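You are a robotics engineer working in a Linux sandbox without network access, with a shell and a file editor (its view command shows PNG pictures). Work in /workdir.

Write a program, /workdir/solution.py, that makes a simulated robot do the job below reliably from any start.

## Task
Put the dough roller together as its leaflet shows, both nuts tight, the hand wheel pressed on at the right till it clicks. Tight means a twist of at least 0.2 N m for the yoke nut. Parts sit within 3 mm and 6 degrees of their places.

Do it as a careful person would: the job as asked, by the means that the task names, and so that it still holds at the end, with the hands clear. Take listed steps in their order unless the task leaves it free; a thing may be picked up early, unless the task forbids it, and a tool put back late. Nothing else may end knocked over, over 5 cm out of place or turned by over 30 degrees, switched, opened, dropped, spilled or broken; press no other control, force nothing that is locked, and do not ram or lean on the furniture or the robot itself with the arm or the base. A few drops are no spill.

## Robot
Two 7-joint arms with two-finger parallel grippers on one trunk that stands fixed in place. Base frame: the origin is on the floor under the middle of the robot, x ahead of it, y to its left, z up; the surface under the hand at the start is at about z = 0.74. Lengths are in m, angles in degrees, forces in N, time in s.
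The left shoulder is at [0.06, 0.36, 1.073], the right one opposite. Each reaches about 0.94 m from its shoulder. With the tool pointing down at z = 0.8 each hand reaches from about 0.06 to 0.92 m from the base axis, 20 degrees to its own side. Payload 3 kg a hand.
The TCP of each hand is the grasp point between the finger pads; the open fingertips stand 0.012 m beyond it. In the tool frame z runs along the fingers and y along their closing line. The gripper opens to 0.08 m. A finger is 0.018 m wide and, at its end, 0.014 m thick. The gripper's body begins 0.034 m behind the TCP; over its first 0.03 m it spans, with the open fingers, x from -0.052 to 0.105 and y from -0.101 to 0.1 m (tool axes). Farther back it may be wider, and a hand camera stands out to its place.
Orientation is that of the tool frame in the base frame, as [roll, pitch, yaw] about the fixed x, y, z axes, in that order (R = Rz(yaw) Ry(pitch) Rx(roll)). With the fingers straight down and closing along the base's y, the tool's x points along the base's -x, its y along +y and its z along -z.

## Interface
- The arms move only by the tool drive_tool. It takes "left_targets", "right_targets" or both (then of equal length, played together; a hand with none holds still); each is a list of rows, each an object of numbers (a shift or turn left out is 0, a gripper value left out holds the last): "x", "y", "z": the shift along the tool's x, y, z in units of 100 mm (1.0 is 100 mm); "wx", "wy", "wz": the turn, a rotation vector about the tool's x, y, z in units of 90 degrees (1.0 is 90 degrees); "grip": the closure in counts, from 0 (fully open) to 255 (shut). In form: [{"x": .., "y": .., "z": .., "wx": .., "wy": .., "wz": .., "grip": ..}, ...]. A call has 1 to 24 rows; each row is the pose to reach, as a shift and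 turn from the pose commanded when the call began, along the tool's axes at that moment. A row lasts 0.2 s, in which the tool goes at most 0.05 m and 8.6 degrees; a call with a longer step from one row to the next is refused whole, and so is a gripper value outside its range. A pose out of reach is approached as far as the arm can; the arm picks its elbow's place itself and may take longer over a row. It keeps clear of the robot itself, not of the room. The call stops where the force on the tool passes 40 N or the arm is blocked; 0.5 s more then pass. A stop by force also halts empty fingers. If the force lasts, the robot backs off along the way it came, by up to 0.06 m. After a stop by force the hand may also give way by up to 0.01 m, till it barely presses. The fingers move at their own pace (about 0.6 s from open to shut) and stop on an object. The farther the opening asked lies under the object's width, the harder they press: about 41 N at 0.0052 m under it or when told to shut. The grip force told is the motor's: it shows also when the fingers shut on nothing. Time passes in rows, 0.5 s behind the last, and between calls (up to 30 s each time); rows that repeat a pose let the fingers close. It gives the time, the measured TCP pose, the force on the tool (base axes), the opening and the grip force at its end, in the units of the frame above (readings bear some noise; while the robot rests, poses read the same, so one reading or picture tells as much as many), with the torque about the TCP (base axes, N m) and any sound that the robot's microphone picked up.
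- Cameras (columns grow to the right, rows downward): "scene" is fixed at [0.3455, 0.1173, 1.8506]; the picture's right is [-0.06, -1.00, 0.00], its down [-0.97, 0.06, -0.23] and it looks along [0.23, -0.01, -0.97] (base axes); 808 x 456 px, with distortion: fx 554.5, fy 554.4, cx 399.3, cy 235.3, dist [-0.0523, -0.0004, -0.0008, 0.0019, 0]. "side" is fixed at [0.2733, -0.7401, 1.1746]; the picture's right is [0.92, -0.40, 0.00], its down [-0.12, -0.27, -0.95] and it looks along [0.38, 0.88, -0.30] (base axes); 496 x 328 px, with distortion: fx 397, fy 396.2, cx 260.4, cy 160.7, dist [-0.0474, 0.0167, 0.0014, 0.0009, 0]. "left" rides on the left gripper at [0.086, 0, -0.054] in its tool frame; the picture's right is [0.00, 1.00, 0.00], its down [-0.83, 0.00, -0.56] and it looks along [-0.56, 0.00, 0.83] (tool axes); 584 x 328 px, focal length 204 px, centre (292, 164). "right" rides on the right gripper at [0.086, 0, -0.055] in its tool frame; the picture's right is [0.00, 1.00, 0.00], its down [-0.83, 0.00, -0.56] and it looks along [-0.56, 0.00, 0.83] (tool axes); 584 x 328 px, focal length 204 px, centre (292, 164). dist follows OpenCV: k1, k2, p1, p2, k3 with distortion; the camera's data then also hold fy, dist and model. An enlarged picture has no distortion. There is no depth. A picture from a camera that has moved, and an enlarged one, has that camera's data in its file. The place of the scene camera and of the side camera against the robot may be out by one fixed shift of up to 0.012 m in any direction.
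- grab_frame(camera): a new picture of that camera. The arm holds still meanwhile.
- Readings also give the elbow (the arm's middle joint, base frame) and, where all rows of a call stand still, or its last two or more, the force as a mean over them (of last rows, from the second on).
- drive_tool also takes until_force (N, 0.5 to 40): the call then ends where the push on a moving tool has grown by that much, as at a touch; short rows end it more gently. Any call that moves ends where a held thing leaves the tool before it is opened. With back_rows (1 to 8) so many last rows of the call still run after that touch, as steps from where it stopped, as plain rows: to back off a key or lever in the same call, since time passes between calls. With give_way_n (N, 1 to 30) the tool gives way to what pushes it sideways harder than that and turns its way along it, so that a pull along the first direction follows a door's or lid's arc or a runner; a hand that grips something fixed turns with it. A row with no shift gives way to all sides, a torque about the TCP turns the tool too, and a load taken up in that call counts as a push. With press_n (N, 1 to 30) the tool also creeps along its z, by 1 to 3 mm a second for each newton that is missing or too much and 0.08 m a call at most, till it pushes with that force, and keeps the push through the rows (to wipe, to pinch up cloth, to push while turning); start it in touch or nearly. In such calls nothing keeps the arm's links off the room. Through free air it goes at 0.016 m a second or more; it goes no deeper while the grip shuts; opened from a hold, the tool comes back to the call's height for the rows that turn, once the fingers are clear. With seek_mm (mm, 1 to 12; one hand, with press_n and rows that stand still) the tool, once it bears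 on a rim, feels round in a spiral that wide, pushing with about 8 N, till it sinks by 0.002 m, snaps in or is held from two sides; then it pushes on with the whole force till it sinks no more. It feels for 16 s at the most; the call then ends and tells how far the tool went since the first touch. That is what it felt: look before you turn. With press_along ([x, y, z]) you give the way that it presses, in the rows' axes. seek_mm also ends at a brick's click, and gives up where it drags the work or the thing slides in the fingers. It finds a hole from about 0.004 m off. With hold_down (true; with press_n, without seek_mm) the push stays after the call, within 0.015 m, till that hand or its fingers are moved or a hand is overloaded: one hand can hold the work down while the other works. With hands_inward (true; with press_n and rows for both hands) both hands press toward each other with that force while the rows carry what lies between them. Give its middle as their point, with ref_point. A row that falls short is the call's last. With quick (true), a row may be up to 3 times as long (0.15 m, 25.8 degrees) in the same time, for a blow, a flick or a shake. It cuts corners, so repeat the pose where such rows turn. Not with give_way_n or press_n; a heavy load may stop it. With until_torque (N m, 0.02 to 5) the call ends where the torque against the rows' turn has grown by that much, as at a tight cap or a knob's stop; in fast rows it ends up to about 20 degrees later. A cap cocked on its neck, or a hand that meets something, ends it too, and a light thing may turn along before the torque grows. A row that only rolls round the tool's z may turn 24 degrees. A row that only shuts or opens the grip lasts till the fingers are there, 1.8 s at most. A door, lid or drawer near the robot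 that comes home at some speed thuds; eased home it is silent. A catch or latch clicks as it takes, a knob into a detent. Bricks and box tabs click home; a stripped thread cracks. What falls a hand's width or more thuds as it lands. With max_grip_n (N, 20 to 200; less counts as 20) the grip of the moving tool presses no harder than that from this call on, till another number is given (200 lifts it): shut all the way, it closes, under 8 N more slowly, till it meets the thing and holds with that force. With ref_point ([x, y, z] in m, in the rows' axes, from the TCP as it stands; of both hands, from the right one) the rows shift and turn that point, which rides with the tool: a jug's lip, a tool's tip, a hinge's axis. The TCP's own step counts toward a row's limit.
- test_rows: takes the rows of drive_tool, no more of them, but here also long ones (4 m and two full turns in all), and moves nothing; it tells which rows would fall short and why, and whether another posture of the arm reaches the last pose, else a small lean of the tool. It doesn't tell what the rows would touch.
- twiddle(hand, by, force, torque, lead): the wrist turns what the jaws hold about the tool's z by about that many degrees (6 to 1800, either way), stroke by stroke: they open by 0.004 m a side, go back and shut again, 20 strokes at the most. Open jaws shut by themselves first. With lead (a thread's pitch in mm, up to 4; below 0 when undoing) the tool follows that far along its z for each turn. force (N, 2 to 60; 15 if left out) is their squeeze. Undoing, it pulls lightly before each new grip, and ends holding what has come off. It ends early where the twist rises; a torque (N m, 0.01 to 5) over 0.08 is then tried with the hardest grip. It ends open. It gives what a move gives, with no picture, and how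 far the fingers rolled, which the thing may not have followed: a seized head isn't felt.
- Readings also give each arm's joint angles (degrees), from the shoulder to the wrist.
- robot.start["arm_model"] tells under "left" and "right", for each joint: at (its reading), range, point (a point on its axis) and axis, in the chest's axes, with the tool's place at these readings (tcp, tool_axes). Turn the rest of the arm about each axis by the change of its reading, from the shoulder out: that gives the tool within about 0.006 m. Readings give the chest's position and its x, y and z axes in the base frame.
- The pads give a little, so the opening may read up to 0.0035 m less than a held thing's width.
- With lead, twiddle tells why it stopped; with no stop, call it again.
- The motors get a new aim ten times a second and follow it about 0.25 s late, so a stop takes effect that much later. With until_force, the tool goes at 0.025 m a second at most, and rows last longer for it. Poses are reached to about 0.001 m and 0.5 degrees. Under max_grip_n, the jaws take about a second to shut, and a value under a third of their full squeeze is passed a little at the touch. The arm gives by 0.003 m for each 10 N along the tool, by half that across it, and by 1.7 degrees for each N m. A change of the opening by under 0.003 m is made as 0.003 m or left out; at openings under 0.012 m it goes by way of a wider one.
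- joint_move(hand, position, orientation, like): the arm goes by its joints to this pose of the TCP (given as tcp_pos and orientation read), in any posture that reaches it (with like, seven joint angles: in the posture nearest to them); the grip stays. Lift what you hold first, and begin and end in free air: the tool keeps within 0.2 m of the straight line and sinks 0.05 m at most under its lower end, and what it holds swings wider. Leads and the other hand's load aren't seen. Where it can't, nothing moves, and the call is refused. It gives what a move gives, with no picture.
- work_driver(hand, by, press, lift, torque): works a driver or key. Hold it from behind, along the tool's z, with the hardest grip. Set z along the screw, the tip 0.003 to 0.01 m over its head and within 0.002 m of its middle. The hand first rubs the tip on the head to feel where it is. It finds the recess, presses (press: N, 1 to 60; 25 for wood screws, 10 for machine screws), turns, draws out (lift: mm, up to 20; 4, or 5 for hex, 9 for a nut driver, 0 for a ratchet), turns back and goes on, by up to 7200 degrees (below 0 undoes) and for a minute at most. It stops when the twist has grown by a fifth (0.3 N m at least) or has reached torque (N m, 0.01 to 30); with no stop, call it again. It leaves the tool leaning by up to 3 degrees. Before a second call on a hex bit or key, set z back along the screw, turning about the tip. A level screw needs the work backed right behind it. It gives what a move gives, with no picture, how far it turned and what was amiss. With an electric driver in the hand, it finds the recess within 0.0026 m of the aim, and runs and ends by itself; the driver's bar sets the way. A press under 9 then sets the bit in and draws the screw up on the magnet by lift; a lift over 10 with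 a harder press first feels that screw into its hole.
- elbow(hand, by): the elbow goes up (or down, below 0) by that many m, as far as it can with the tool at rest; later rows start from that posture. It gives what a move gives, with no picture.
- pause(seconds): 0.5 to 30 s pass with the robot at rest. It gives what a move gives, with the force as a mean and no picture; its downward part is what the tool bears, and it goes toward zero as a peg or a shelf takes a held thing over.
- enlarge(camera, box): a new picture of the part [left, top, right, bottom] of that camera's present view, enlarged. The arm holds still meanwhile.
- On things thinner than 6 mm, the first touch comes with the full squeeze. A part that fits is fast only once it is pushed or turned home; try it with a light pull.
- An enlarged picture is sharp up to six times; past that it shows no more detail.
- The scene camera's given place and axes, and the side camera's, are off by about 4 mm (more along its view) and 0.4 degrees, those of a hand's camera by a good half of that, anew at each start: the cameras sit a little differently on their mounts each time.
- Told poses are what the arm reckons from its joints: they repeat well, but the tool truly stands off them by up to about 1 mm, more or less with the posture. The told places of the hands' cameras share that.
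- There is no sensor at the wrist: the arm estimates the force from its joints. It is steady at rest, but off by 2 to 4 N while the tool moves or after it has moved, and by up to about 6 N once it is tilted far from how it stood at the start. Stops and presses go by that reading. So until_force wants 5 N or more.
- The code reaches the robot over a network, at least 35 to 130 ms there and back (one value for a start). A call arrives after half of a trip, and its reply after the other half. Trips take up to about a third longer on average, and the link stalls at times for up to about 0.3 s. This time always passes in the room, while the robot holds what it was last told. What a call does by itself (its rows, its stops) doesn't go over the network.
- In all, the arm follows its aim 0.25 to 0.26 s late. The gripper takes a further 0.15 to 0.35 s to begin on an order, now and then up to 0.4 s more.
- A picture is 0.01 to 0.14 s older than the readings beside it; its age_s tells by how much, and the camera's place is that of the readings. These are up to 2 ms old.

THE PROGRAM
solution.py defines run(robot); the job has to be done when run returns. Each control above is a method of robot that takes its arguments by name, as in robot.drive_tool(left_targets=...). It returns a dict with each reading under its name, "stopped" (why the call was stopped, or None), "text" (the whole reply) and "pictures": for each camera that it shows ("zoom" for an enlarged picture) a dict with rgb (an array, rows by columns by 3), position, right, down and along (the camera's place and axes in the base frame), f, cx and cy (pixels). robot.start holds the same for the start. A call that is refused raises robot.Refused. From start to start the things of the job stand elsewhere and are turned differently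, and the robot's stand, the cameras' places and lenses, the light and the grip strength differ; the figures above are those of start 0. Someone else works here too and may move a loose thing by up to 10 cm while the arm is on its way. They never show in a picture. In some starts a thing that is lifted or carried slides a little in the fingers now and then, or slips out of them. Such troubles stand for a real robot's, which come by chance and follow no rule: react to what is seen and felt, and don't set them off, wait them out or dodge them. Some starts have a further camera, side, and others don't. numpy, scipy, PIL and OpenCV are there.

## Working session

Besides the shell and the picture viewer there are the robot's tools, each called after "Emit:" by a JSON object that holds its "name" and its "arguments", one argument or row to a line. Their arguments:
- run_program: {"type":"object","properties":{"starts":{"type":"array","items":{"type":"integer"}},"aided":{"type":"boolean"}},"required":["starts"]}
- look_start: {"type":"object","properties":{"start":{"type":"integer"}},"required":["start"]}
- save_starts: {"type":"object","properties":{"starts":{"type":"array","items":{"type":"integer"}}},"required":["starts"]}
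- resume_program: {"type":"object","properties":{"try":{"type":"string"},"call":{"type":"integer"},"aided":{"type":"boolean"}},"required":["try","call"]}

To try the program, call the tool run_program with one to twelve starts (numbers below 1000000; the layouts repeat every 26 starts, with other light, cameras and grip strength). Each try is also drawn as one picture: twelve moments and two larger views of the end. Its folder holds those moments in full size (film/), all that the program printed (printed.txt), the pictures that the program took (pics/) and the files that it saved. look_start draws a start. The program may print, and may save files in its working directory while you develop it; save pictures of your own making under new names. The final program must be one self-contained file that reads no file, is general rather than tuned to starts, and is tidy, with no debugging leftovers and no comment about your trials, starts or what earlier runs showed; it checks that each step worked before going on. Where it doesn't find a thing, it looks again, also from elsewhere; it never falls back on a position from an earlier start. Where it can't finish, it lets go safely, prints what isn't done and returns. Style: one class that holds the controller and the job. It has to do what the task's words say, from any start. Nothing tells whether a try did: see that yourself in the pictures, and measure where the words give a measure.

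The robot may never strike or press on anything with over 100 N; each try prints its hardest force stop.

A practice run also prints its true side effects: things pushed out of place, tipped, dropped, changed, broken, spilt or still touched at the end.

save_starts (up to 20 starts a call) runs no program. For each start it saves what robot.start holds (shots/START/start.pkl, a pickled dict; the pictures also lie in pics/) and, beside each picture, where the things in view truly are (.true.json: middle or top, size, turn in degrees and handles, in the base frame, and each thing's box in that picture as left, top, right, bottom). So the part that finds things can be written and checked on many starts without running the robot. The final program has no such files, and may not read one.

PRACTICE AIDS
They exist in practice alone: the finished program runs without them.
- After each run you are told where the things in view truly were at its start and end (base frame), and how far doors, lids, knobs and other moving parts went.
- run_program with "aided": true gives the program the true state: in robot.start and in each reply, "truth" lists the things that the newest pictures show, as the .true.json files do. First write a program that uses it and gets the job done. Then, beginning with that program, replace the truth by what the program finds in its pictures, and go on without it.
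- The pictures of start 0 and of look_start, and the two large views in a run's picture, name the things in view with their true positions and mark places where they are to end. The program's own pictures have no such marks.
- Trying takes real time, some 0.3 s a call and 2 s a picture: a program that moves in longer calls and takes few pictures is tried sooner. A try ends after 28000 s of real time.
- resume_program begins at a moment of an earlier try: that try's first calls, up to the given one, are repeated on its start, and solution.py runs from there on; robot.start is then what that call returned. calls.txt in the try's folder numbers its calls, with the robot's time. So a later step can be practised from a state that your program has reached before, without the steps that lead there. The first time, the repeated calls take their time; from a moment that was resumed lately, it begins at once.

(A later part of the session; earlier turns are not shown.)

Emit:
{"name": "run_program", "arguments": {
  "starts": [0,1,3,4,5,6,7,8,9,10,11,12]
}}

```text
start 0: the program ran to its end; ended at 1080 s after 414 calls; force stops 0; side effects: none; picture: runs/025_start0/film.png
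truly, at the start (base frame, m): roller frame middle [0.687, 0.064, 0.818], turned 141.0 degrees; drive roller middle [0.765, 0.336, 0.772], turned 0.0 degrees; pressure roller middle [0.695, 0.345, 0.772], turned 0.0 degrees; bronze bearing middle [0.844, 0.387, 0.752], turned -153.0 degrees; blue spacer middle [0.503, 0.071, 0.77], turned 132.0 degrees; roller yoke middle [0.768, -0.199, 0.758], turned -80.0 degrees; dough chute middle [0.533, 0.428, 0.759], turned 118.0 degrees; bronze bearing middle [0.669, 0.213, 0.763], turned -171.0 degrees; blue spacer middle [0.527, 0.15, 0.77], turned -107.0 degrees; roller yoke middle [0.514, -0.054, 0.758], turned 123.0 degrees; dough chute middle [0.537, -0.184, 0.759], turned -40.0 degrees; yoke nut middle [0.658, -0.085, 0.759], turned -29.0 degrees; yoke nut middle [0.636, -0.209, 0.759], turned -163.0 degrees; hand wheel middle [0.746, -0.276, 0.792], turned 180.0 degrees
truly, at the end (base frame, m): roller frame middle [0.687, 0.064, 0.818], turned 140.0 degrees; drive roller middle [0.681, 0.069, 0.818], turned -129.0 degrees; pressure roller middle [0.688, 0.063, 0.855], turned 51.0 degrees; bronze bearing middle [0.745, 0.016, 0.808], turned 141.0 degrees; blue spacer middle [0.745, 0.016, 0.837], turned -40.0 degrees; roller yoke middle [0.745, 0.016, 0.869], turned -40.0 degrees; dough chute middle [0.657, 0.027, 0.837], turned -40.0 degrees; bronze bearing middle [0.629, 0.111, 0.808], turned 141.0 degrees; blue spacer middle [0.629, 0.111, 0.837], turned -39.0 degrees; roller yoke middle [0.629, 0.112, 0.869], turned 140.0 degrees; dough chute middle [0.718, 0.101, 0.837], turned -40.0 degrees; yoke nut middle [0.733, 0.001, 0.882], turned 138.0 degrees; yoke nut middle [0.617, 0.097, 0.882], turned -91.0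 degrees; hand wheel middle [0.602, 0.133, 0.818], turned -129.0 degrees
The dough roller is put together.
calls 414 sim 1080 real 1731 cpu 79

start 1: the program ran to its end; ended at 1048 s after 408 calls; force stops 0; side effects: none; picture: runs/025_start1/film.png
truly, at the start (base frame, m): roller frame middle [0.668, -0.004, 0.818], turned -135.0 degrees; drive roller middle [0.92, 0.121, 0.772], turned -45.0 degrees; pressure roller middle [0.877, 0.177, 0.772], turned -45.0 degrees; bronze bearing middle [0.622, 0.132, 0.763], turned -134.0 degrees; blue spacer middle [0.859, 0.255, 0.77], turned 19.0 degrees; roller yoke middle [0.482, -0.221, 0.758], turned 38.0 degrees; dough chute middle [0.779, 0.295, 0.759], turned -124.0 degrees; bronze bearing middle [0.655, 0.192, 0.763], turned 172.0 degrees; blue spacer middle [0.486, 0.033, 0.77], turned -163.0 degrees; roller yoke middle [0.622, -0.134, 0.758], turned -138.0 degrees; dough chute middle [0.367, -0.091, 0.759], turned -139.0 degrees; yoke nut middle [0.523, -0.115, 0.759], turned -129.0 degrees; yoke nut middle [0.463, -0.152, 0.759], turned -135.0 degrees; hand wheel middle [0.473, -0.299, 0.792], turned 135.0 degrees; dough roller leaflet middle [0.823, -0.247, 0.873], turned -132.0 degrees; dough roller board middle [0.647, 0.018, 0.755], turned -135.0 degrees
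truly, at the end (base frame, m): roller frame middle [0.668, -0.003, 0.818], turned -135.0 degrees; drive roller middle [0.662, -0.008, 0.818], turned 135.0 degrees; pressure roller middle [0.667, -0.003, 0.855], turned 135.0 degrees; bronze bearing middle [0.614, -0.056, 0.808], turned -135.0 degrees; blue spacer middle [0.614, -0.056, 0.837], turned 45.0 degrees; roller yoke middle [0.614, -0.056, 0.869], turned 45.0 degrees; dough chute middle [0.635, 0.031, 0.837], turned -135.0 degrees; bronze bearing middle [0.721, 0.05, 0.808], turned -135.0 degrees; blue spacer middle [0.721, 0.05, 0.837], turned -135.0 degrees; roller yoke middle [0.721, 0.049, 0.869], turned -135.0 degrees; dough chute middle [0.701, -0.038, 0.837], turned -135.0 degrees; yoke nut middle [0.628, -0.07, 0.882], turned 59.0 degrees; yoke nut middle [0.734, 0.036, 0.882], turned 80.0 degrees; hand wheel middle [0.59, -0.081, 0.818], turned -45.0 degrees
The dough roller is put together.
calls 408 sim 1048 real 1781 cpu 81

start 3: the program ran to its end; ended at 1225 s after 649 calls; force stops 0; side effects: none; picture: runs/025_start3/film.png
truly, at the start (base frame, m): roller frame middle [0.657, -0.204, 0.818], turned 136.0 degrees; drive roller middle [0.885, -0.056, 0.772], turned -45.0 degrees; pressure roller middle [0.841, 0.0, 0.772], turned -45.0 degrees; bronze bearing middle [0.745, -0.128, 0.763], turned 3.0 degrees; blue spacer middle [0.571, -0.088, 0.77], turned 108.0 degrees; roller yoke middle [0.299, -0.323, 0.758], turned 116.0 degrees; dough chute middle [0.74, 0.104, 0.759], turned -141.0 degrees; bronze bearing middle [0.696, -0.004, 0.763], turned 135.0 degrees; blue spacer middle [0.601, 0.054, 0.77], turned 32.0 degrees; roller yoke middle [0.475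, -0.368, 0.758], turned 81.0 degrees; dough chute middle [0.445, -0.138, 0.759], turned 37.0 degrees; yoke nut middle [0.491, -0.185, 0.759], turned 30.0 degrees; yoke nut middle [0.393, -0.321, 0.759], turned 113.0 degrees; hand wheel middle [0.438, -0.475, 0.792], turned 135.0 degrees; dough roller board middle [0.612, -0.159, 0.755], turned -135.0 degrees
truly, at the end (base frame, m): roller frame middle [0.657, -0.205, 0.818], turned 136.0 degrees; drive roller middle [0.652, -0.199, 0.818], turned -135.0 degrees; pressure roller middle [0.657, -0.205, 0.855], turned -134.0 degrees; bronze bearing middle [0.711, -0.258, 0.808], turned -44.0 degrees; blue spacer middle [0.603, -0.152, 0.837], turned 136.0 degrees; roller yoke middle [0.603, -0.152, 0.869], turned 135.0 degrees; dough chute middle [0.623, -0.239, 0.837], turned 135.0 degrees; bronze bearing middle [0.603, -0.152, 0.808], turned 136.0 degrees; blue spacer middle [0.711, -0.258, 0.837], turned -44.0 degrees; roller yoke middle [0.711, -0.257, 0.869], turned -44.0 degrees; dough chute middle [0.69, -0.17, 0.837], turned 136.0 degrees; yoke nut middle [0.59, -0.166, 0.882], turned 79.0 degrees; yoke nut middle [0.697, -0.271, 0.882], turned -80.0 degrees; hand wheel middle [0.579, -0.128, 0.818], turned 45.0 degrees
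The dough roller is put together.
calls 649 sim 1225 real 1908 cpu 215 locate#123 travel#233 travel#234 review#265 plan#265 review#292 review#509 press#619

start 4: the program ran to its end; ended at 1243 s after 655 calls; force stops 0; side effects: none; picture: runs/025_start4/film.png
truly, at the start (base frame, m): roller frame middle [0.687, -0.014, 0.818], turned -60.0 degrees; drive roller middle [0.92, 0.121, 0.772], turned -45.0 degrees; pressure roller middle [0.877, 0.177, 0.772], turned -45.0 degrees; bronze bearing middle [0.608, 0.141, 0.763], turned 97.0 degrees; blue spacer middle [0.894, 0.378, 0.752], turned 176.0 degrees; roller yoke middle [0.532, -0.238, 0.758], turned 115.0 degrees; dough chute middle [0.728, 0.262, 0.759], turned -135.0 degrees; bronze bearing middle [0.8, 0.333, 0.763], turned -163.0 degrees; blue spacer middle [0.779, 0.151, 0.77], turned -111.0 degrees; roller yoke middle [0.453, 0.057, 0.758], turned 108.0 degrees; dough chute middle [0.403, -0.064, 0.759], turned -135.0 degrees; yoke nut middle [0.522, -0.04, 0.759], turned -20.0 degrees; yoke nut middle [0.416, -0.134, 0.759], turned -109.0 degrees; hand wheel middle [0.473, -0.299, 0.792], turned 135.0 degrees
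truly, at the end (base frame, m): roller frame middle [0.687, -0.014, 0.818], turned -60.0 degrees; drive roller middle [0.691, -0.021, 0.819], turned -150.0 degrees; pressure roller middle [0.686, -0.014, 0.855], turned 30.0 degrees; bronze bearing middle [0.725, -0.079, 0.808], turned 121.0 degrees; blue spacer middle [0.725, -0.079, 0.837], turned -59.0 degrees; roller yoke middle [0.725, -0.079, 0.869], turned -60.0 degrees; dough chute middle [0.645, -0.038, 0.837], turned 120.0 degrees; bronze bearing middle [0.649, 0.051, 0.808], turned -60.0 degrees; blue spacer middle [0.649, 0.051, 0.837], turned 120.0 degrees; roller yoke middle [0.65, 0.05, 0.869], turned 120.0 degrees; dough chute middle [0.729, 0.01, 0.837], turned -60.0 degrees; yoke nut middle [0.741, -0.069, 0.882], turned -44.0 degrees; yoke nut middle [0.666, 0.06, 0.882], turned 167.0 degrees; hand wheel middle [0.743, -0.109, 0.819], turned 30.0 degrees
The dough roller is put together.
calls 655 sim 1243 real 1894 cpu 149 insert#496 review#509 insert#590 review#604

start 5: the program ran to its end; ended at 1343 s after 470 calls; force stops 0; side effects: none; picture: runs/025_start5/film.png
truly, at the start (base frame, m): roller frame middle [0.475, 0.42, 0.818], turned -90.0 degrees; drive roller middle [0.565, 0.686, 0.772], turned 0.0 degrees; pressure roller middle [0.495, 0.695, 0.772], turned 0.0 degrees; bronze bearing middle [0.587, 0.535, 0.763], turned 109.0 degrees; blue spacer middle [0.282, 0.516, 0.77], turned -55.0 degrees; roller yoke middle [0.336, 0.452, 0.758], turned 164.0 degrees; dough chute middle [0.343, 0.661, 0.759], turned 99.0 degrees; bronze bearing middle [0.439, 0.69, 0.763], turned -88.0 degrees; blue spacer middle [0.351, 0.333, 0.77], turned 152.0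 degrees; roller yoke middle [0.378, 0.05, 0.758], turned -142.0 degrees; dough chute middle [0.327, 0.171, 0.759], turned -102.0 degrees; yoke nut middle [0.44, 0.281, 0.759], turned -11.0 degrees; yoke nut middle [0.458, 0.188, 0.759], turned 59.0 degrees; hand wheel middle [0.546, 0.074, 0.792], turned 180.0 degrees; dough roller board middle [0.445, 0.42, 0.755], turned -90.0 degrees; dough roller leaflet middle [0.723, 0.432, 0.873], turned -90.0 degrees
truly, at the end (base frame, m): roller frame middle [0.474, 0.42, 0.818], turned -90.0 degrees; drive roller middle [0.475, 0.412, 0.818], turned 180.0 degrees; pressure roller middle [0.474, 0.42, 0.855], turned 0.0 degrees; bronze bearing middle [0.474, 0.345, 0.808], turned 89.0 degrees; blue spacer middle [0.475, 0.495, 0.837], turned -90.0 degrees; roller yoke middle [0.474, 0.345, 0.869], turned -90.0 degrees; dough chute middle [0.522, 0.42, 0.837], turned 90.0 degrees; bronze bearing middle [0.474, 0.495, 0.808], turned -90.0 degrees; blue spacer middle [0.474, 0.345, 0.837], turned -90.0 degrees; roller yoke middle [0.474, 0.495, 0.869], turned -90.0 degrees; dough chute middle [0.427, 0.42, 0.837], turned -90.0 degrees; yoke nut middle [0.494, 0.495, 0.882], turned -126.0 degrees; yoke nut middle [0.493, 0.345, 0.882], turned -64.0 degrees; hand wheel middle [0.474, 0.31, 0.818], turned 180.0 degrees; dough roller board middle [0.445, 0.42, 0.755], turned -90.0 degrees
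The dough roller is put together.
calls 470 sim 1343 real 2165 cpu 108 travel#143 insert#143 review#164 insert#168 review#189 take#353 locate#360 review#370

start 6: the program ran to its end; ended at 1043 s after 356 calls; force stops 0; side effects: none; picture: runs/025_start6/film.png
truly, at the start (base frame, m): roller frame middle [0.413, 0.382, 0.818], turned 5.0 degrees; drive roller middle [0.562, 0.649, 0.772], turned 0.0 degrees; pressure roller middle [0.492, 0.658, 0.772], turned 1.0 degrees; bronze bearing middle [0.633, 0.685, 0.752], turned 10.0 degrees; blue spacer middle [0.326, 0.716, 0.77], turned -93.0 degrees; roller yoke middle [0.558, 0.13, 0.758], turned 22.0 degrees; dough chute middle [0.327, 0.612, 0.759], turned -90.0 degrees; bronze bearing middle [0.346, 0.52, 0.763], turned -123.0 degrees; blue spacer middle [0.277, 0.441, 0.77], turned 4.0 degrees; roller yoke middle [0.33, 0.237, 0.758], turned 25.0 degrees; dough chute middle [0.378, 0.041, 0.759], turned -49.0 degrees; yoke nut middle [0.441, 0.241, 0.759], turned 138.0 degrees; yoke nut middle [0.446, 0.174, 0.759], turned -110.0 degrees; hand wheel middle [0.545, 0.037, 0.792], turned -180.0 degrees; dough roller board middle [0.443, 0.383, 0.755], turned -90.0 degrees
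truly, at the end (base frame, m): roller frame middle [0.408, 0.383, 0.818], turned 4.0 degrees; drive roller middle [0.418, 0.383, 0.818], turned 94.0 degrees; pressure roller middle [0.409, 0.382, 0.855], turned -86.0 degrees; bronze bearing middle [0.334, 0.378, 0.808], turned -176.0 degrees; blue spacer middle [0.483, 0.388, 0.837], turned -176.0 degrees; roller yoke middle [0.483, 0.388, 0.869], turned 4.0 degrees; dough chute middle [0.327, 0.612, 0.759], turned -90.0 degrees; bronze bearing middle [0.483, 0.388, 0.808], turned -177.0 degrees; blue spacer middle [0.334, 0.378, 0.837], turned -176.0 degrees; roller yoke middle [0.334, 0.378, 0.869], turned -177.0 degrees; dough chute middle [0.378, 0.041, 0.759], turned -49.0 degrees; yoke nut middle [0.332, 0.397, 0.882], turned 132.0 degrees; yoke nut middle [0.482, 0.407, 0.882], turned -137.0 degrees; hand wheel middle [0.545, 0.036, 0.792], turned -180.0 degrees; dough roller board middle [0.443, 0.383, 0.755], turned -90.0 degrees
Stopped: the nut does not go fast. Not fitted: 1 x nut, 2 x chute, 1 x hand wheel
calls 356 sim 1044 real 1724 cpu 67 screw#317 screw#326 screw#336 screw#344 screw#353

start 7: the program ran to its end; ended at 1323 s after 574 calls; force stops 0; side effects: none; picture: runs/025_start7/film.png
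truly, at the start (base frame, m): roller frame middle [0.616, -0.103, 0.818], turned 38.0 degrees; drive roller middle [0.885, 0.085, 0.772], turned -45.0 degrees; pressure roller middle [0.842, 0.141, 0.772], turned -44.0 degrees; bronze bearing middle [0.622, 0.145, 0.763], turned 125.0 degrees; blue spacer middle [0.52, 0.02, 0.77], turned -35.0 degrees; roller yoke middle [0.394, -0.113, 0.758], turned -154.0 degrees; dough chute middle [0.693, 0.226, 0.759], turned -135.0 degrees; bronze bearing middle [0.859, 0.288, 0.759], turned -89.0 degrees; blue spacer middle [0.419, -0.004, 0.77], turned -138.0 degrees; roller yoke middle [0.524, -0.299, 0.758], turned -55.0 degrees; dough chute middle [0.337, -0.228, 0.759], turned 10.0 degrees; yoke nut middle [0.444, -0.079, 0.759], turned -144.0 degrees; yoke nut middle [0.469, -0.195, 0.759], turned 75.0 degrees; hand wheel middle [0.438, -0.334, 0.792], turned 135.0 degrees; roast peanut dish middle [0.702, -0.362, 1.389], turned -135.0 degrees; dough roller board middle [0.612, -0.018, 0.755], turned -135.0 degrees
truly, at the end (base frame, m): roller frame middle [0.615, -0.103, 0.818], turned 38.0 degrees; drive roller middle [0.621, -0.098, 0.818], turned -51.0 degrees; pressure roller middle [0.615, -0.103, 0.855], turned 128.0 degrees; bronze bearing middle [0.556, -0.15, 0.808], turned -142.0 degrees; blue spacer middle [0.674, -0.056, 0.837], turned 39.0 degrees; roller yoke middle [0.675, -0.056, 0.869], turned -142.0 degrees; dough chute middle [0.645, -0.141, 0.837], turned -142.0 degrees; bronze bearing middle [0.674, -0.056, 0.808], turned -141.0 degrees; blue spacer middle [0.556, -0.149, 0.837], turned -142.0 degrees; roller yoke middle [0.556, -0.149, 0.869], turned 38.0 degrees; dough chute middle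 [0.586, -0.065, 0.837], turned 38.0 degrees; yoke nut middle [0.662, -0.041, 0.882], turned 85.0 degrees; yoke nut middle [0.544, -0.134, 0.882], turned -63.0 degrees; hand wheel middle [0.701, -0.034, 0.818], turned -51.0 degrees; roast peanut dish middle [0.702, -0.362, 1.389], turned -135.0 degrees
The dough roller is put together.
calls 574 sim 1323 real 2122 cpu 251 locate#164 travel#268 review#294 plan#294 review#315

start 8: the program ran to its end; ended at 1522 s after 939 calls; force stops 0; side effects: none; picture: runs/025_start8/film.png
truly, at the start (base frame, m): roller frame middle [0.506, 0.404, 0.818], turned -177.0 degrees; drive roller middle [0.565, 0.636, 0.772], turned 0.0 degrees; pressure roller middle [0.495, 0.645, 0.772], turned 0.0 degrees; bronze bearing middle [0.403, 0.518, 0.763], turned 154.0 degrees; blue spacer middle [0.315, 0.491, 0.77], turned 72.0 degrees; roller yoke middle [0.551, 0.125, 0.758], turned -33.0 degrees; dough chute middle [0.319, 0.634, 0.759], turned 125.0 degrees; bronze bearing middle [0.481, 0.52, 0.763], turned -12.0 degrees; blue spacer middle [0.319, 0.414, 0.77], turned 29.0 degrees; roller yoke middle [0.355, 0.324, 0.758], turned -81.0 degrees; dough chute middle [0.363, 0.071, 0.759], turned -72.0 degrees; yoke nut middle [0.386, 0.279, 0.759], turned -28.0 degrees; yoke nut middle [0.471, 0.153, 0.759], turned 11.0 degrees; hand wheel middle [0.546, 0.024, 0.792], turned 180.0 degrees; dough roller board middle [0.445, 0.37, 0.755], turned -90.0 degrees
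truly, at the end (base frame, m): roller frame middle [0.506, 0.404, 0.818], turned -177.0 degrees; drive roller middle [0.497, 0.404, 0.818], turned -87.0 degrees; pressure roller middle [0.506, 0.404, 0.855], turned -87.0 degrees; bronze bearing middle [0.581, 0.408, 0.808], turned -177.0 degrees; blue spacer middle [0.581, 0.408, 0.837], turned 3.0 degrees; roller yoke middle [0.581, 0.408, 0.869], turned -177.0 degrees; dough chute middle [0.509, 0.356, 0.837], turned 3.0 degrees; bronze bearing middle [0.431, 0.4, 0.808], turned 3.0 degrees; blue spacer middle [0.431, 0.4, 0.837], turned 3.0 degrees; roller yoke middle [0.431, 0.4, 0.869], turned -177.0 degrees; dough chute middle [0.504, 0.452, 0.837], turned 3.0 degrees; yoke nut middle [0.582, 0.389, 0.882], turned 149.0 degrees; yoke nut middle [0.432, 0.381, 0.882], turned 113.0 degrees; hand wheel middle [0.546, 0.024, 0.792], turned -180.0 degrees; dough roller board middle [0.445, 0.37, 0.755], turned -90.0 degrees
Stopped: the hand wheel could not be put anywhere. Not fitted: 1 x hand wheel
calls 939 sim 1522 real 2505 cpu 292 locate#171 review#233 locate#239 review#262 locate#269 review#331 locate#337 review#360 take#396 locate#406 review#418 insert#515 review#534 insert#598 review#617 travel#866 insert#866 review#879 travel#881 insert#881 review#892 travel#894 insert#894 review#905 travel#907

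start 9: the program ran to its end; ended at 1794 s after 665 calls; force stops 0; side effects: none; picture: runs/025_start9/film.png
truly, at the start (base frame, m): roller frame middle [0.668, -0.004, 0.818], turned -135.0 degrees; drive roller middle [0.92, 0.121, 0.772], turned -45.0 degrees; pressure roller middle [0.877, 0.177, 0.772], turned -45.0 degrees; bronze bearing middle [0.851, 0.384, 0.752], turned -43.0 degrees; blue spacer middle [0.595, 0.187, 0.77], turned 128.0 degrees; roller yoke middle [0.428, -0.23, 0.758], turned 145.0 degrees; dough chute middle [0.764, 0.316, 0.759], turned -121.0 degrees; bronze bearing middle [0.725, 0.204, 0.763], turned 134.0 degrees; blue spacer middle [0.747, 0.098, 0.77], turned 60.0 degrees; roller yoke middle [0.482, 0.052, 0.758], turned 114.0 degrees; dough chute middle [0.349, -0.178, 0.759], turned -173.0 degrees; yoke nut middle [0.541, -0.062, 0.759], turned -69.0 degrees; yoke nut middle [0.453, -0.131, 0.759], turned -7.0 degrees; hand wheel middle [0.473, -0.299, 0.792], turned 135.0 degrees; dough roller board middle [0.647, 0.018, 0.755], turned -135.0 degrees
truly, at the end (base frame, m): roller frame middle [0.668, -0.003, 0.818], turned -135.0 degrees; drive roller middle [0.662, -0.009, 0.818], turned 135.0 degrees; pressure roller middle [0.667, -0.003, 0.855], turned 135.0 degrees; bronze bearing middle [0.614, -0.057, 0.808], turned 45.0 degrees; blue spacer middle [0.721, 0.05, 0.837], turned -135.0 degrees; roller yoke middle [0.721, 0.049, 0.869], turned 45.0 degrees; dough chute middle [0.765, 0.315, 0.759], turned -121.0 degrees; bronze bearing middle [0.721, 0.049, 0.808], turned -135.0 degrees; blue spacer middle [0.614, -0.056, 0.837], turned 44.0 degrees; roller yoke middle [0.615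, -0.056, 0.869], turned 45.0 degrees; dough chute middle [0.634, 0.03, 0.837], turned -135.0 degrees; yoke nut middle [0.735, 0.036, 0.882], turned 160.0 degrees; yoke nut middle [0.628, -0.07, 0.882], turned 53.0 degrees; hand wheel middle [0.473, -0.298, 0.792], turned 135.0 degrees
Stopped: the chute could not be put anywhere. Not fitted: 1 x chute, 1 x hand wheel
calls 665 sim 1794 real 2942 cpu 156 travel#263 insert#263 review#283 insert#578 review#591 set_down#595 review#608 set_down#612 review#625 set_down#629 review#642 set_down#646 review#659

start 10: the program ran to its end; ended at 1066 s after 764 calls; force stops 0; side effects: sheeter nut1 on the floor; picture: runs/025_start10/film.png
truly, at the start (base frame, m): roller frame middle [0.668, -0.004, 0.818], turned -135.0 degrees; drive roller middle [0.92, 0.121, 0.772], turned -45.0 degrees; pressure roller middle [0.877, 0.177, 0.772], turned -45.0 degrees; bronze bearing middle [0.655, 0.201, 0.763], turned -126.0 degrees; blue spacer middle [0.857, 0.33, 0.77], turned -91.0 degrees; roller yoke middle [0.611, -0.202, 0.758], turned -134.0 degrees; dough chute middle [0.554, 0.088, 0.759], turned -123.0 degrees; bronze bearing middle [0.786, 0.078, 0.763], turned 166.0 degrees; blue spacer middle [0.638, 0.15, 0.77], turned 148.0 degrees; roller yoke middle [0.526, -0.219, 0.758], turned 144.0 degrees; dough chute middle [0.371, -0.095, 0.759], turned 78.0 degrees; yoke nut middle [0.504, -0.067, 0.759], turned 162.0 degrees; yoke nut middle [0.453, -0.182, 0.759], turned 87.0 degrees; hand wheel middle [0.473, -0.299, 0.792], turned 135.0 degrees; dough roller board middle [0.647, 0.018, 0.755], turned -135.0 degrees; dough roller leaflet middle [0.88, -0.2, 0.873], turned -132.0 degrees
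truly, at the end (base frame, m): roller frame middle [0.668, -0.004, 0.818], turned -135.0 degrees; drive roller middle [0.662, -0.01, 0.818], turned 135.0 degrees; pressure roller middle [0.668, -0.004, 0.855], turned 135.0 degrees; bronze bearing middle [0.615, -0.057, 0.808], turned 45.0 degrees; blue spacer middle [0.615, -0.057, 0.837], turned -135.0 degrees; roller yoke middle [0.615, -0.057, 0.869], turned -135.0 degrees; dough chute middle [0.554, 0.088, 0.759], turned -123.0 degrees; bronze bearing middle [0.721, 0.05, 0.808], turned -135.0 degrees; blue spacer middle [0.721, 0.049, 0.837], turned -135.0 degrees; roller yoke middle [0.721, 0.05, 0.869], turned -134.0 degrees; dough chute middle [0.371, -0.095, 0.759], turned 78.0 degrees; yoke nut middle [0.628, -0.07, 0.882], turned -14.0 degrees; yoke nut middle [1.445, 0.263, 0.014], turned 141.0 degrees; hand wheel middle [0.473, -0.299, 0.792], turned 135.0 degrees
Stopped: a nut could not be fitted. Not fitted: 1 x nut, 2 x chute, 1 x hand wheel
calls 764 sim 1066 real 1747 cpu 221 locate#118 set_down#118 review#141 locate#148 review#227 screw#450 review#537 plan#537 locate#545 review#614 plan#614 locate#622 review#685 plan#685 locate#693 review#762 plan#762

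start 11: the program ran to its end; ended at 999 s after 554 calls; force stops 0; side effects: none; picture: runs/025_start11/film.png
truly, at the start (base frame, m): roller frame middle [0.675, 0.07, 0.818], turned -90.0 degrees; drive roller middle [0.765, 0.336, 0.772], turned 0.0 degrees; pressure roller middle [0.695, 0.345, 0.772], turned 0.0 degrees; bronze bearing middle [0.826, 0.396, 0.759], turned 120.0 degrees; blue spacer middle [0.546, 0.228, 0.77], turned 95.0 degrees; roller yoke middle [0.511, -0.005, 0.758], turned -123.0 degrees; dough chute middle [0.509, 0.131, 0.759], turned -130.0 degrees; bronze bearing middle [0.618, 0.479, 0.752], turned 103.0 degrees; blue spacer middle [0.479, 0.265, 0.77], turned 150.0 degrees; roller yoke middle [0.679, -0.21, 0.758], turned 172.0 degrees; dough chute middle [0.561, -0.287, 0.759], turned -40.0 degrees; yoke nut middle [0.606, -0.099, 0.759], turned 131.0 degrees; yoke nut middle [0.585, -0.2, 0.759], turned 93.0 degrees; hand wheel middle [0.746, -0.276, 0.792], turned 180.0 degrees; dough roller board middle [0.645, 0.07, 0.755], turned -90.0 degrees
truly, at the end (base frame, m): roller frame middle [0.675, 0.07, 0.818], turned -90.0 degrees; drive roller middle [0.675, 0.061, 0.818], turned 0.0 degrees; pressure roller middle [0.676, 0.069, 0.855], turned -180.0 degrees; bronze bearing middle [0.675, -0.005, 0.808], turned 90.0 degrees; blue spacer middle [0.675, 0.145, 0.837], turned 90.0 degrees; roller yoke middle [0.675, 0.145, 0.869], turned -90.0 degrees; dough chute middle [0.509, 0.131, 0.759], turned -130.0 degrees; bronze bearing middle [0.675, 0.145, 0.808], turned 90.0 degrees; blue spacer middle [0.675, -0.005, 0.837], turned -90.0 degrees; roller yoke middle [0.675, -0.005, 0.869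], turned -90.0 degrees; dough chute middle [0.628, 0.07, 0.837], turned 90.0 degrees; yoke nut middle [0.694, 0.145, 0.882], turned 84.0 degrees; yoke nut middle [0.694, -0.005, 0.882], turned 124.0 degrees; hand wheel middle [0.746, -0.277, 0.792], turned 180.0 degrees
Stopped: a chute could not be fitted. Not fitted: 1 x chute, 1 x hand wheel
calls 554 sim 999 real 1653 cpu 173 take#74 locate#88 review#100 set_down#116 review#139 travel#141 set_down#141 review#163 travel#165 set_down#165 review#187 travel#271 review#292 take#323 review#343 travel#348 review#367 plan#514 review#529 plan#529 review#541 plan#541 review#553 plan#553

start 12: the program ran to its end; ended at 1126 s after 492 calls; force stops 0; side effects: none; picture: runs/025_start12/film.png
truly, at the start (base frame, m): roller frame middle [0.525, 0.42, 0.818], turned -90.0 degrees; drive roller middle [0.615, 0.686, 0.772], turned 0.0 degrees; pressure roller middle [0.545, 0.695, 0.772], turned 0.0 degrees; bronze bearing middle [0.675, 0.677, 0.759], turned 53.0 degrees; blue spacer middle [0.467, 0.76, 0.77], turned -70.0 degrees; roller yoke middle [0.339, 0.154, 0.758], turned 85.0 degrees; dough chute middle [0.378, 0.587, 0.759], turned -79.0 degrees; bronze bearing middle [0.404, 0.695, 0.763], turned 20.0 degrees; blue spacer middle [0.696, 0.728, 0.757], turned 92.0 degrees; roller yoke middle [0.512, 0.082, 0.758], turned 147.0 degrees; dough chute middle [0.371, 0.401, 0.759], turned -46.0 degrees; yoke nut middle [0.525, 0.243, 0.759], turned 104.0 degrees; yoke nut middle [0.518, 0.188, 0.759], turned 85.0 degrees; hand wheel middle [0.596, 0.074, 0.792], turned 180.0 degrees; dough roller board middle [0.495, 0.42, 0.755], turned -90.0 degrees
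truly, at the end (base frame, m): roller frame middle [0.525, 0.419, 0.818], turned -90.0 degrees; drive roller middle [0.525, 0.412, 0.818], turned 180.0 degrees; pressure roller middle [0.524, 0.419, 0.855], turned 0.0 degrees; bronze bearing middle [0.524, 0.344, 0.808], turned -90.0 degrees; blue spacer middle [0.526, 0.495, 0.837], turned -90.0 degrees; roller yoke middle [0.525, 0.494, 0.869], turned -90.0 degrees; dough chute middle [0.573, 0.42, 0.837], turned -90.0 degrees; bronze bearing middle [0.525, 0.495, 0.808], turned -90.0 degrees; blue spacer middle [0.524, 0.344, 0.837], turned 91.0 degrees; roller yoke middle [0.524, 0.345, 0.869], turned -91.0 degrees; dough chute middle [0.477, 0.42, 0.837], turned -91.0 degrees; yoke nut middle [0.544, 0.494, 0.882], turned 2.0 degrees; yoke nut middle [0.543, 0.344, 0.882], turned -42.0 degrees; hand wheel middle [0.595, 0.074, 0.792], turned -180.0 degrees
Stopped: the hand wheel could not be put anywhere. Not fitted: 1 x hand wheel
calls 492 sim 1126 real 1873 cpu 123 insert#401 review#412 insert#418 review#429 insert#437 review#448 insert#456 review#467 insert#475 review#486
```

```bash
cd /workdir; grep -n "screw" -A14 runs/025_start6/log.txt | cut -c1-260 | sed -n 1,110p
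```

```text
421:> screw #292 t383
422-   ! 293 twiddle left  fingers rolled: 980.0 / strokes: 6
423-   . 293  (486.5 407.1 894.6 | 179.5 -0.1 4.5) F [-0.9, -0.8, 0.0] T [-0.16, -0.04, 0.04] w 41.9
424-   ! 294 twiddle left  fingers rolled: 900.0 / strokes: 6
425-   . 294  (485.4 407.8 893.0 | 179.4 -0.3 3.3) F [0.1, 0.8, -0.7] T [0.03, -0.01, 0.05] w 42.4
426-   ! 295 twiddle left the twist at the wrist rose to the torque asked for fingers rolled: 780.0 / strokes: 7
427-   . 295  (486.1 407.3 891.7 | 180.0 0.8 116.8) F [0.4, -0.5, 1.4] T [0.05, -0.01, 0.06] w 41.1
428-> check_seat #296 t597
429-   fit160 p297 frame 0.61/78 (412.9 382.2 752.2 | -0.1 0.0 4.9) d [ 0.22 -0.33  0.16 -0.    0.04 -0.09] n1
430-   fit161 p297 frame 0.61/78 (412.9 382.2 752.1 | -0.1 0.0 4.9) d [ 0.23 -0.35  0.14 -0.    0.04 -0.09] n1
431-   fit162 p297 nut 0.56/45 (486.1 407.7 882.1 | -0.5 -0.0 -15.1) d [ 0.16 -0.21  0.36 -0.45  0.01 -0.  ] n6
432-< check_seat [ 0.07 -0.25  0.36] cpu 0.2
433-> plan #297 t597 [<nut (442.5 243.3 759.0 | -0.1 -0.1 0.0)>]
434-< plan <move nut left cost 4.7 lift 0.0 w 28/44 grasp (0.0 0.0 8.0 | 180.0 0.0 20.0) to S(-75.0 19.2 129.6 | 0.0 0.0 0.0)> cpu 0.2
435-   . 301  (485.7 407.1 961.9 | 180.0 0.8 116.8) F [-0.2, 0.9, -0.2] T [-0.16, 0.01, 0.2] w 44.2
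--
464:> screw #316 t618
465-   ! 317 twiddle left the arm was blocked (arm near the robot's body); the commanded pose is now the measured one fingers rolled: 220.0 / strokes: 2
466-   . 317  (334.8 392.2 896.4 | 178.9 0.8 -13.4) F [-0.3, -0.7, 1.3] T [0.02, -0.09, 0.17] w 42.1
467:< screw FAILED cpu 0.0
468-> check_seat #318 t638
469-   fit174 p319 frame 0.57/95 (414.5 382.4 752.1 | 0.0 -0.0 5.1) d [ 0.06 -1.04 -0.16  0.02 -0.04  0.12] n1
470-   fit175 p319 frame 0.57/95 (414.6 382.4 752.1 | 0.0 -0.0 5.1) d [ 0.06 -1.07 -0.16  0.02 -0.04  0.11] n1
471-   fit176 p319 nut 0.51/42 (339.4 394.2 889.5 | -0.4 0.1 5.1) d [ 1.22 -0.73  7.79 -0.44  0.1  -0.  ] n6
472-< check_seat [ 1.22 -0.73  7.79] cpu 0.3
473-   . 322  (334.8 394.0 965.9 | 178.9 0.7 -13.4) F [-0.5, 1.9, -0.8] T [-0.25, -0.02, 0.12] w 45.0
474-  . 324 9 (339.6 394.7 897.3 | 179.8 0.2 25.0) F [0.6, -0.9, 1.0] T [0.02, 0.08, -0.05] w 45.0
475-  feel left 0.5 [-0.22 -0.38  0.16] wrist err [19. 51. -0.] [-45.  63.  -0.] bend 43 str 197 Q left [37.1, -42.6, -60.1, 172.9, -53.5, 46.5, -126.8]
476:> screw #324 t646
477-   ! 325 twiddle left  fingers rolled: 920.0 / strokes: 6
478-   . 325  (336.9 394.6 898.7 | 179.4 0.3 14.2) F [-0.1, 0.2, -0.8] T [-0.11, 0.03, -0.03] w 42.1
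479-   ! 326 twiddle left the arm was blocked (arm near the robot's body); the commanded pose is now the measured one fingers rolled: 160.0 / strokes: 2
480-   . 326  (330.4 389.7 899.0 | 179.0 2.4 35.6) F [0.7, -0.5, 0.7] T [-0.04, 0.18, 0.03] w 41.1
481:< screw FAILED cpu 0.1
482-> check_seat #327 t739
483-   fit177 p328 frame 0.32/48 (412.1 383.1 751.5 | 0.0 -0.0 4.7) d [-2.35  0.87 -0.53  0.02 -0.02 -0.33] n1
484-   fit178 p328 frame 0.67/101 (411.2 383.2 751.6 | 0.1 -0.0 5.2) d [-3.32  1.05 -0.5   0.06 -0.    0.12] n1
485-   fit179 p328 nut 0.51/37 (334.1 394.5 882.4 | -0.2 0.6 5.2) d [-0.69 -0.78  1.25 -0.28  0.6   0.  ] n6
486-< check_seat [-0.69 -0.78  1.25] cpu 0.2
487-   . 331  (330.3 392.7 969.1 | 179.0 2.2 35.6) F [0.1, 1.4, -0.5] T [-0.15, 0.02, 0.13] w 44.2
488-  . 333 9 (334.6 395.1 890.8 | 179.9 0.5 25.0) F [0.0, 1.2, 1.9] T [-0.36, 0.15, 0.17] w 44.2
489-  feel left 0.8 [-0.49 -0.53 -0.36] wrist err [21. 54. -1.] [-46.  68.  -0.] bend 42 str 192 Q left [39.1, -44.5, -64.0, 173.2, -57.6, 48.0, -124.6]
490:> screw #333 t747
491-   ! 334 twiddle left  fingers rolled: 880.0 / strokes: 6
492-   . 334  (335.1 397.0 893.5 | -179.7 0.6 55.2) F [-0.7, 0.1, 0.2] T [-0.03, 0.21, 0.1] w 41.6
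493-   ! 335 twiddle left  fingers rolled: 520.0 / strokes: 6
494-   . 335  (335.4 399.1 892.7 | -179.7 -0.1 76.2) F [0.6, 1.0, 0.5] T [-0.23, 0.02, 0.17] w 41.9
495-   ! 336 twiddle left the arm was blocked (arm near the robot's body); the commanded pose is now the measured one fingers rolled: 380.0 / strokes: 4
496-   . 336  (332.3 393.2 893.4 | 179.9 2.2 58.7) F [-0.3, -0.6, -0.1] T [-0.03, 0.18, 0.21] w 42.1
497:< screw FAILED cpu 0.1
498-> check_seat #337 t921
499-   fit180 p338 frame 0.45/56 (411.4 385.9 751.2 | 0.1 -0.0 3.7) d [ 0.46  2.74 -0.42 -0.01  0.01 -1.53] n1
500-   fit181 p338 frame 0.46/57 (411.4 386.1 751.3 | 0.1 -0.0 3.6) d [ 0.5   2.89 -0.24 -0.    0.01 -1.6 ] n1
501-   fit182 p338 nut 0.44/35 (336.0 401.5 882.8 | -0.2 0.2 3.7) d [ 0.79  1.29  1.99 -0.23  0.18 -0.  ] n6
502-< check_seat [0.79 1.29 1.99] cpu 0.2
503-   . 341  (332.7 393.7 963.6 | 179.9 2.1 58.7) F [0.3, 1.0, -0.1] T [-0.13, 0.08, 0.06] w 42.1
504-  . 343 9 (336.7 402.1 891.4 | 180.0 0.5 23.7) F [-0.1, 1.3, 1.8] T [-0.17, 0.06, 0.25] w 42.1
505-  feel left 1.1 [-0.72 -0.54 -0.63] wrist err [19. 54. -1.] [-47.  65.  -0.] bend 42 str 195 Q left [37.7, -43.1, -63.2, 172.8, -56.4, 47.0, -127.8]
506:> screw #343 t928
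507-   ! 344 twiddle left the arm was blocked (arm near the robot's body); the commanded pose is now the measured one fingers rolled: 170.0 / strokes: 2
508-   . 344  (329.9 395.7 892.1 | 179.2 2.4 35.4) F [1.3, 1.0, -1.1] T [-0.19, 0.21, 0.07] w 41.6
509:< screw FAILED cpu 0.0
510-> check_seat #345 t950
511-   fit183 p346 frame 0.65/93 (411.4 386.4 751.3 | 0.1 -0.0 3.4) d [ 0.11  0.43  0.18  0.01  0.   -0.31] n1
512-   fit184 p346 frame 0.65/94 (411.5 386.4 751.4 | 0.1 -0.0 3.3) d [ 0.12  0.44  0.2   0.01  0.   -0.32] n1
513-   fit185 p346 nut 0.51/40 (335.6 400.7 881.4 | -0.1 0.2 3.4) d [ 0.1  -0.25  0.48 -0.2   0.18  0.  ] n6
514-< check_seat [ 0.1  -0.25  0.48] cpu 0.2
515-   . 349  (329.1 396.3 962.4 | 179.2 2.4 35.4) F [2.3, 1.8, 0.0] T [-0.35, 0.22, 0.03] w 44.5
516-  . 351 9 (335.4 401.1 889.2 | 179.9 0.4 23.4) F [1.5, -0.1, 0.5] T [-0.12, 0.2, 0.17] w 44.5
517-  feel left 0.5 [ 0.17 -0.35  0.24] wrist err [20. 55. -0.] [-48.  68.  -0.] bend 41 str 193 Q left [38.9, -44.6, -65.2, 172.9, -58.7, 48.0, -126.8]
518:> screw #351 t957
519-   ! 352 twiddle left  fingers rolled: 324.0 / strokes: 6
520-   . 352  (331.5 397.4 892.0 | 180.0 0.2 1.0) F [1.9, -0.5, 0.4] T [-0.14, 0.35, -0.05] w 41.3
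521-   ! 353 twiddle left the arm was blocked; the commanded pose is now the measured one fingers rolled: 86.0 / strokes: 2
522-   . 353  (321.0 390.3 894.4 | 176.9 7.1 31.2) F [-10.0, -8.2, 4.3] T [-0.21, 0.12, 0.05] w 23.9
523:< screw FAILED cpu 0.0
524-  ! 354 drive_tool left stopped in row 3 (left hand): the held thing left the tool; the commanded pose is now the measured one 
525-> withdraw #354 t1038
```

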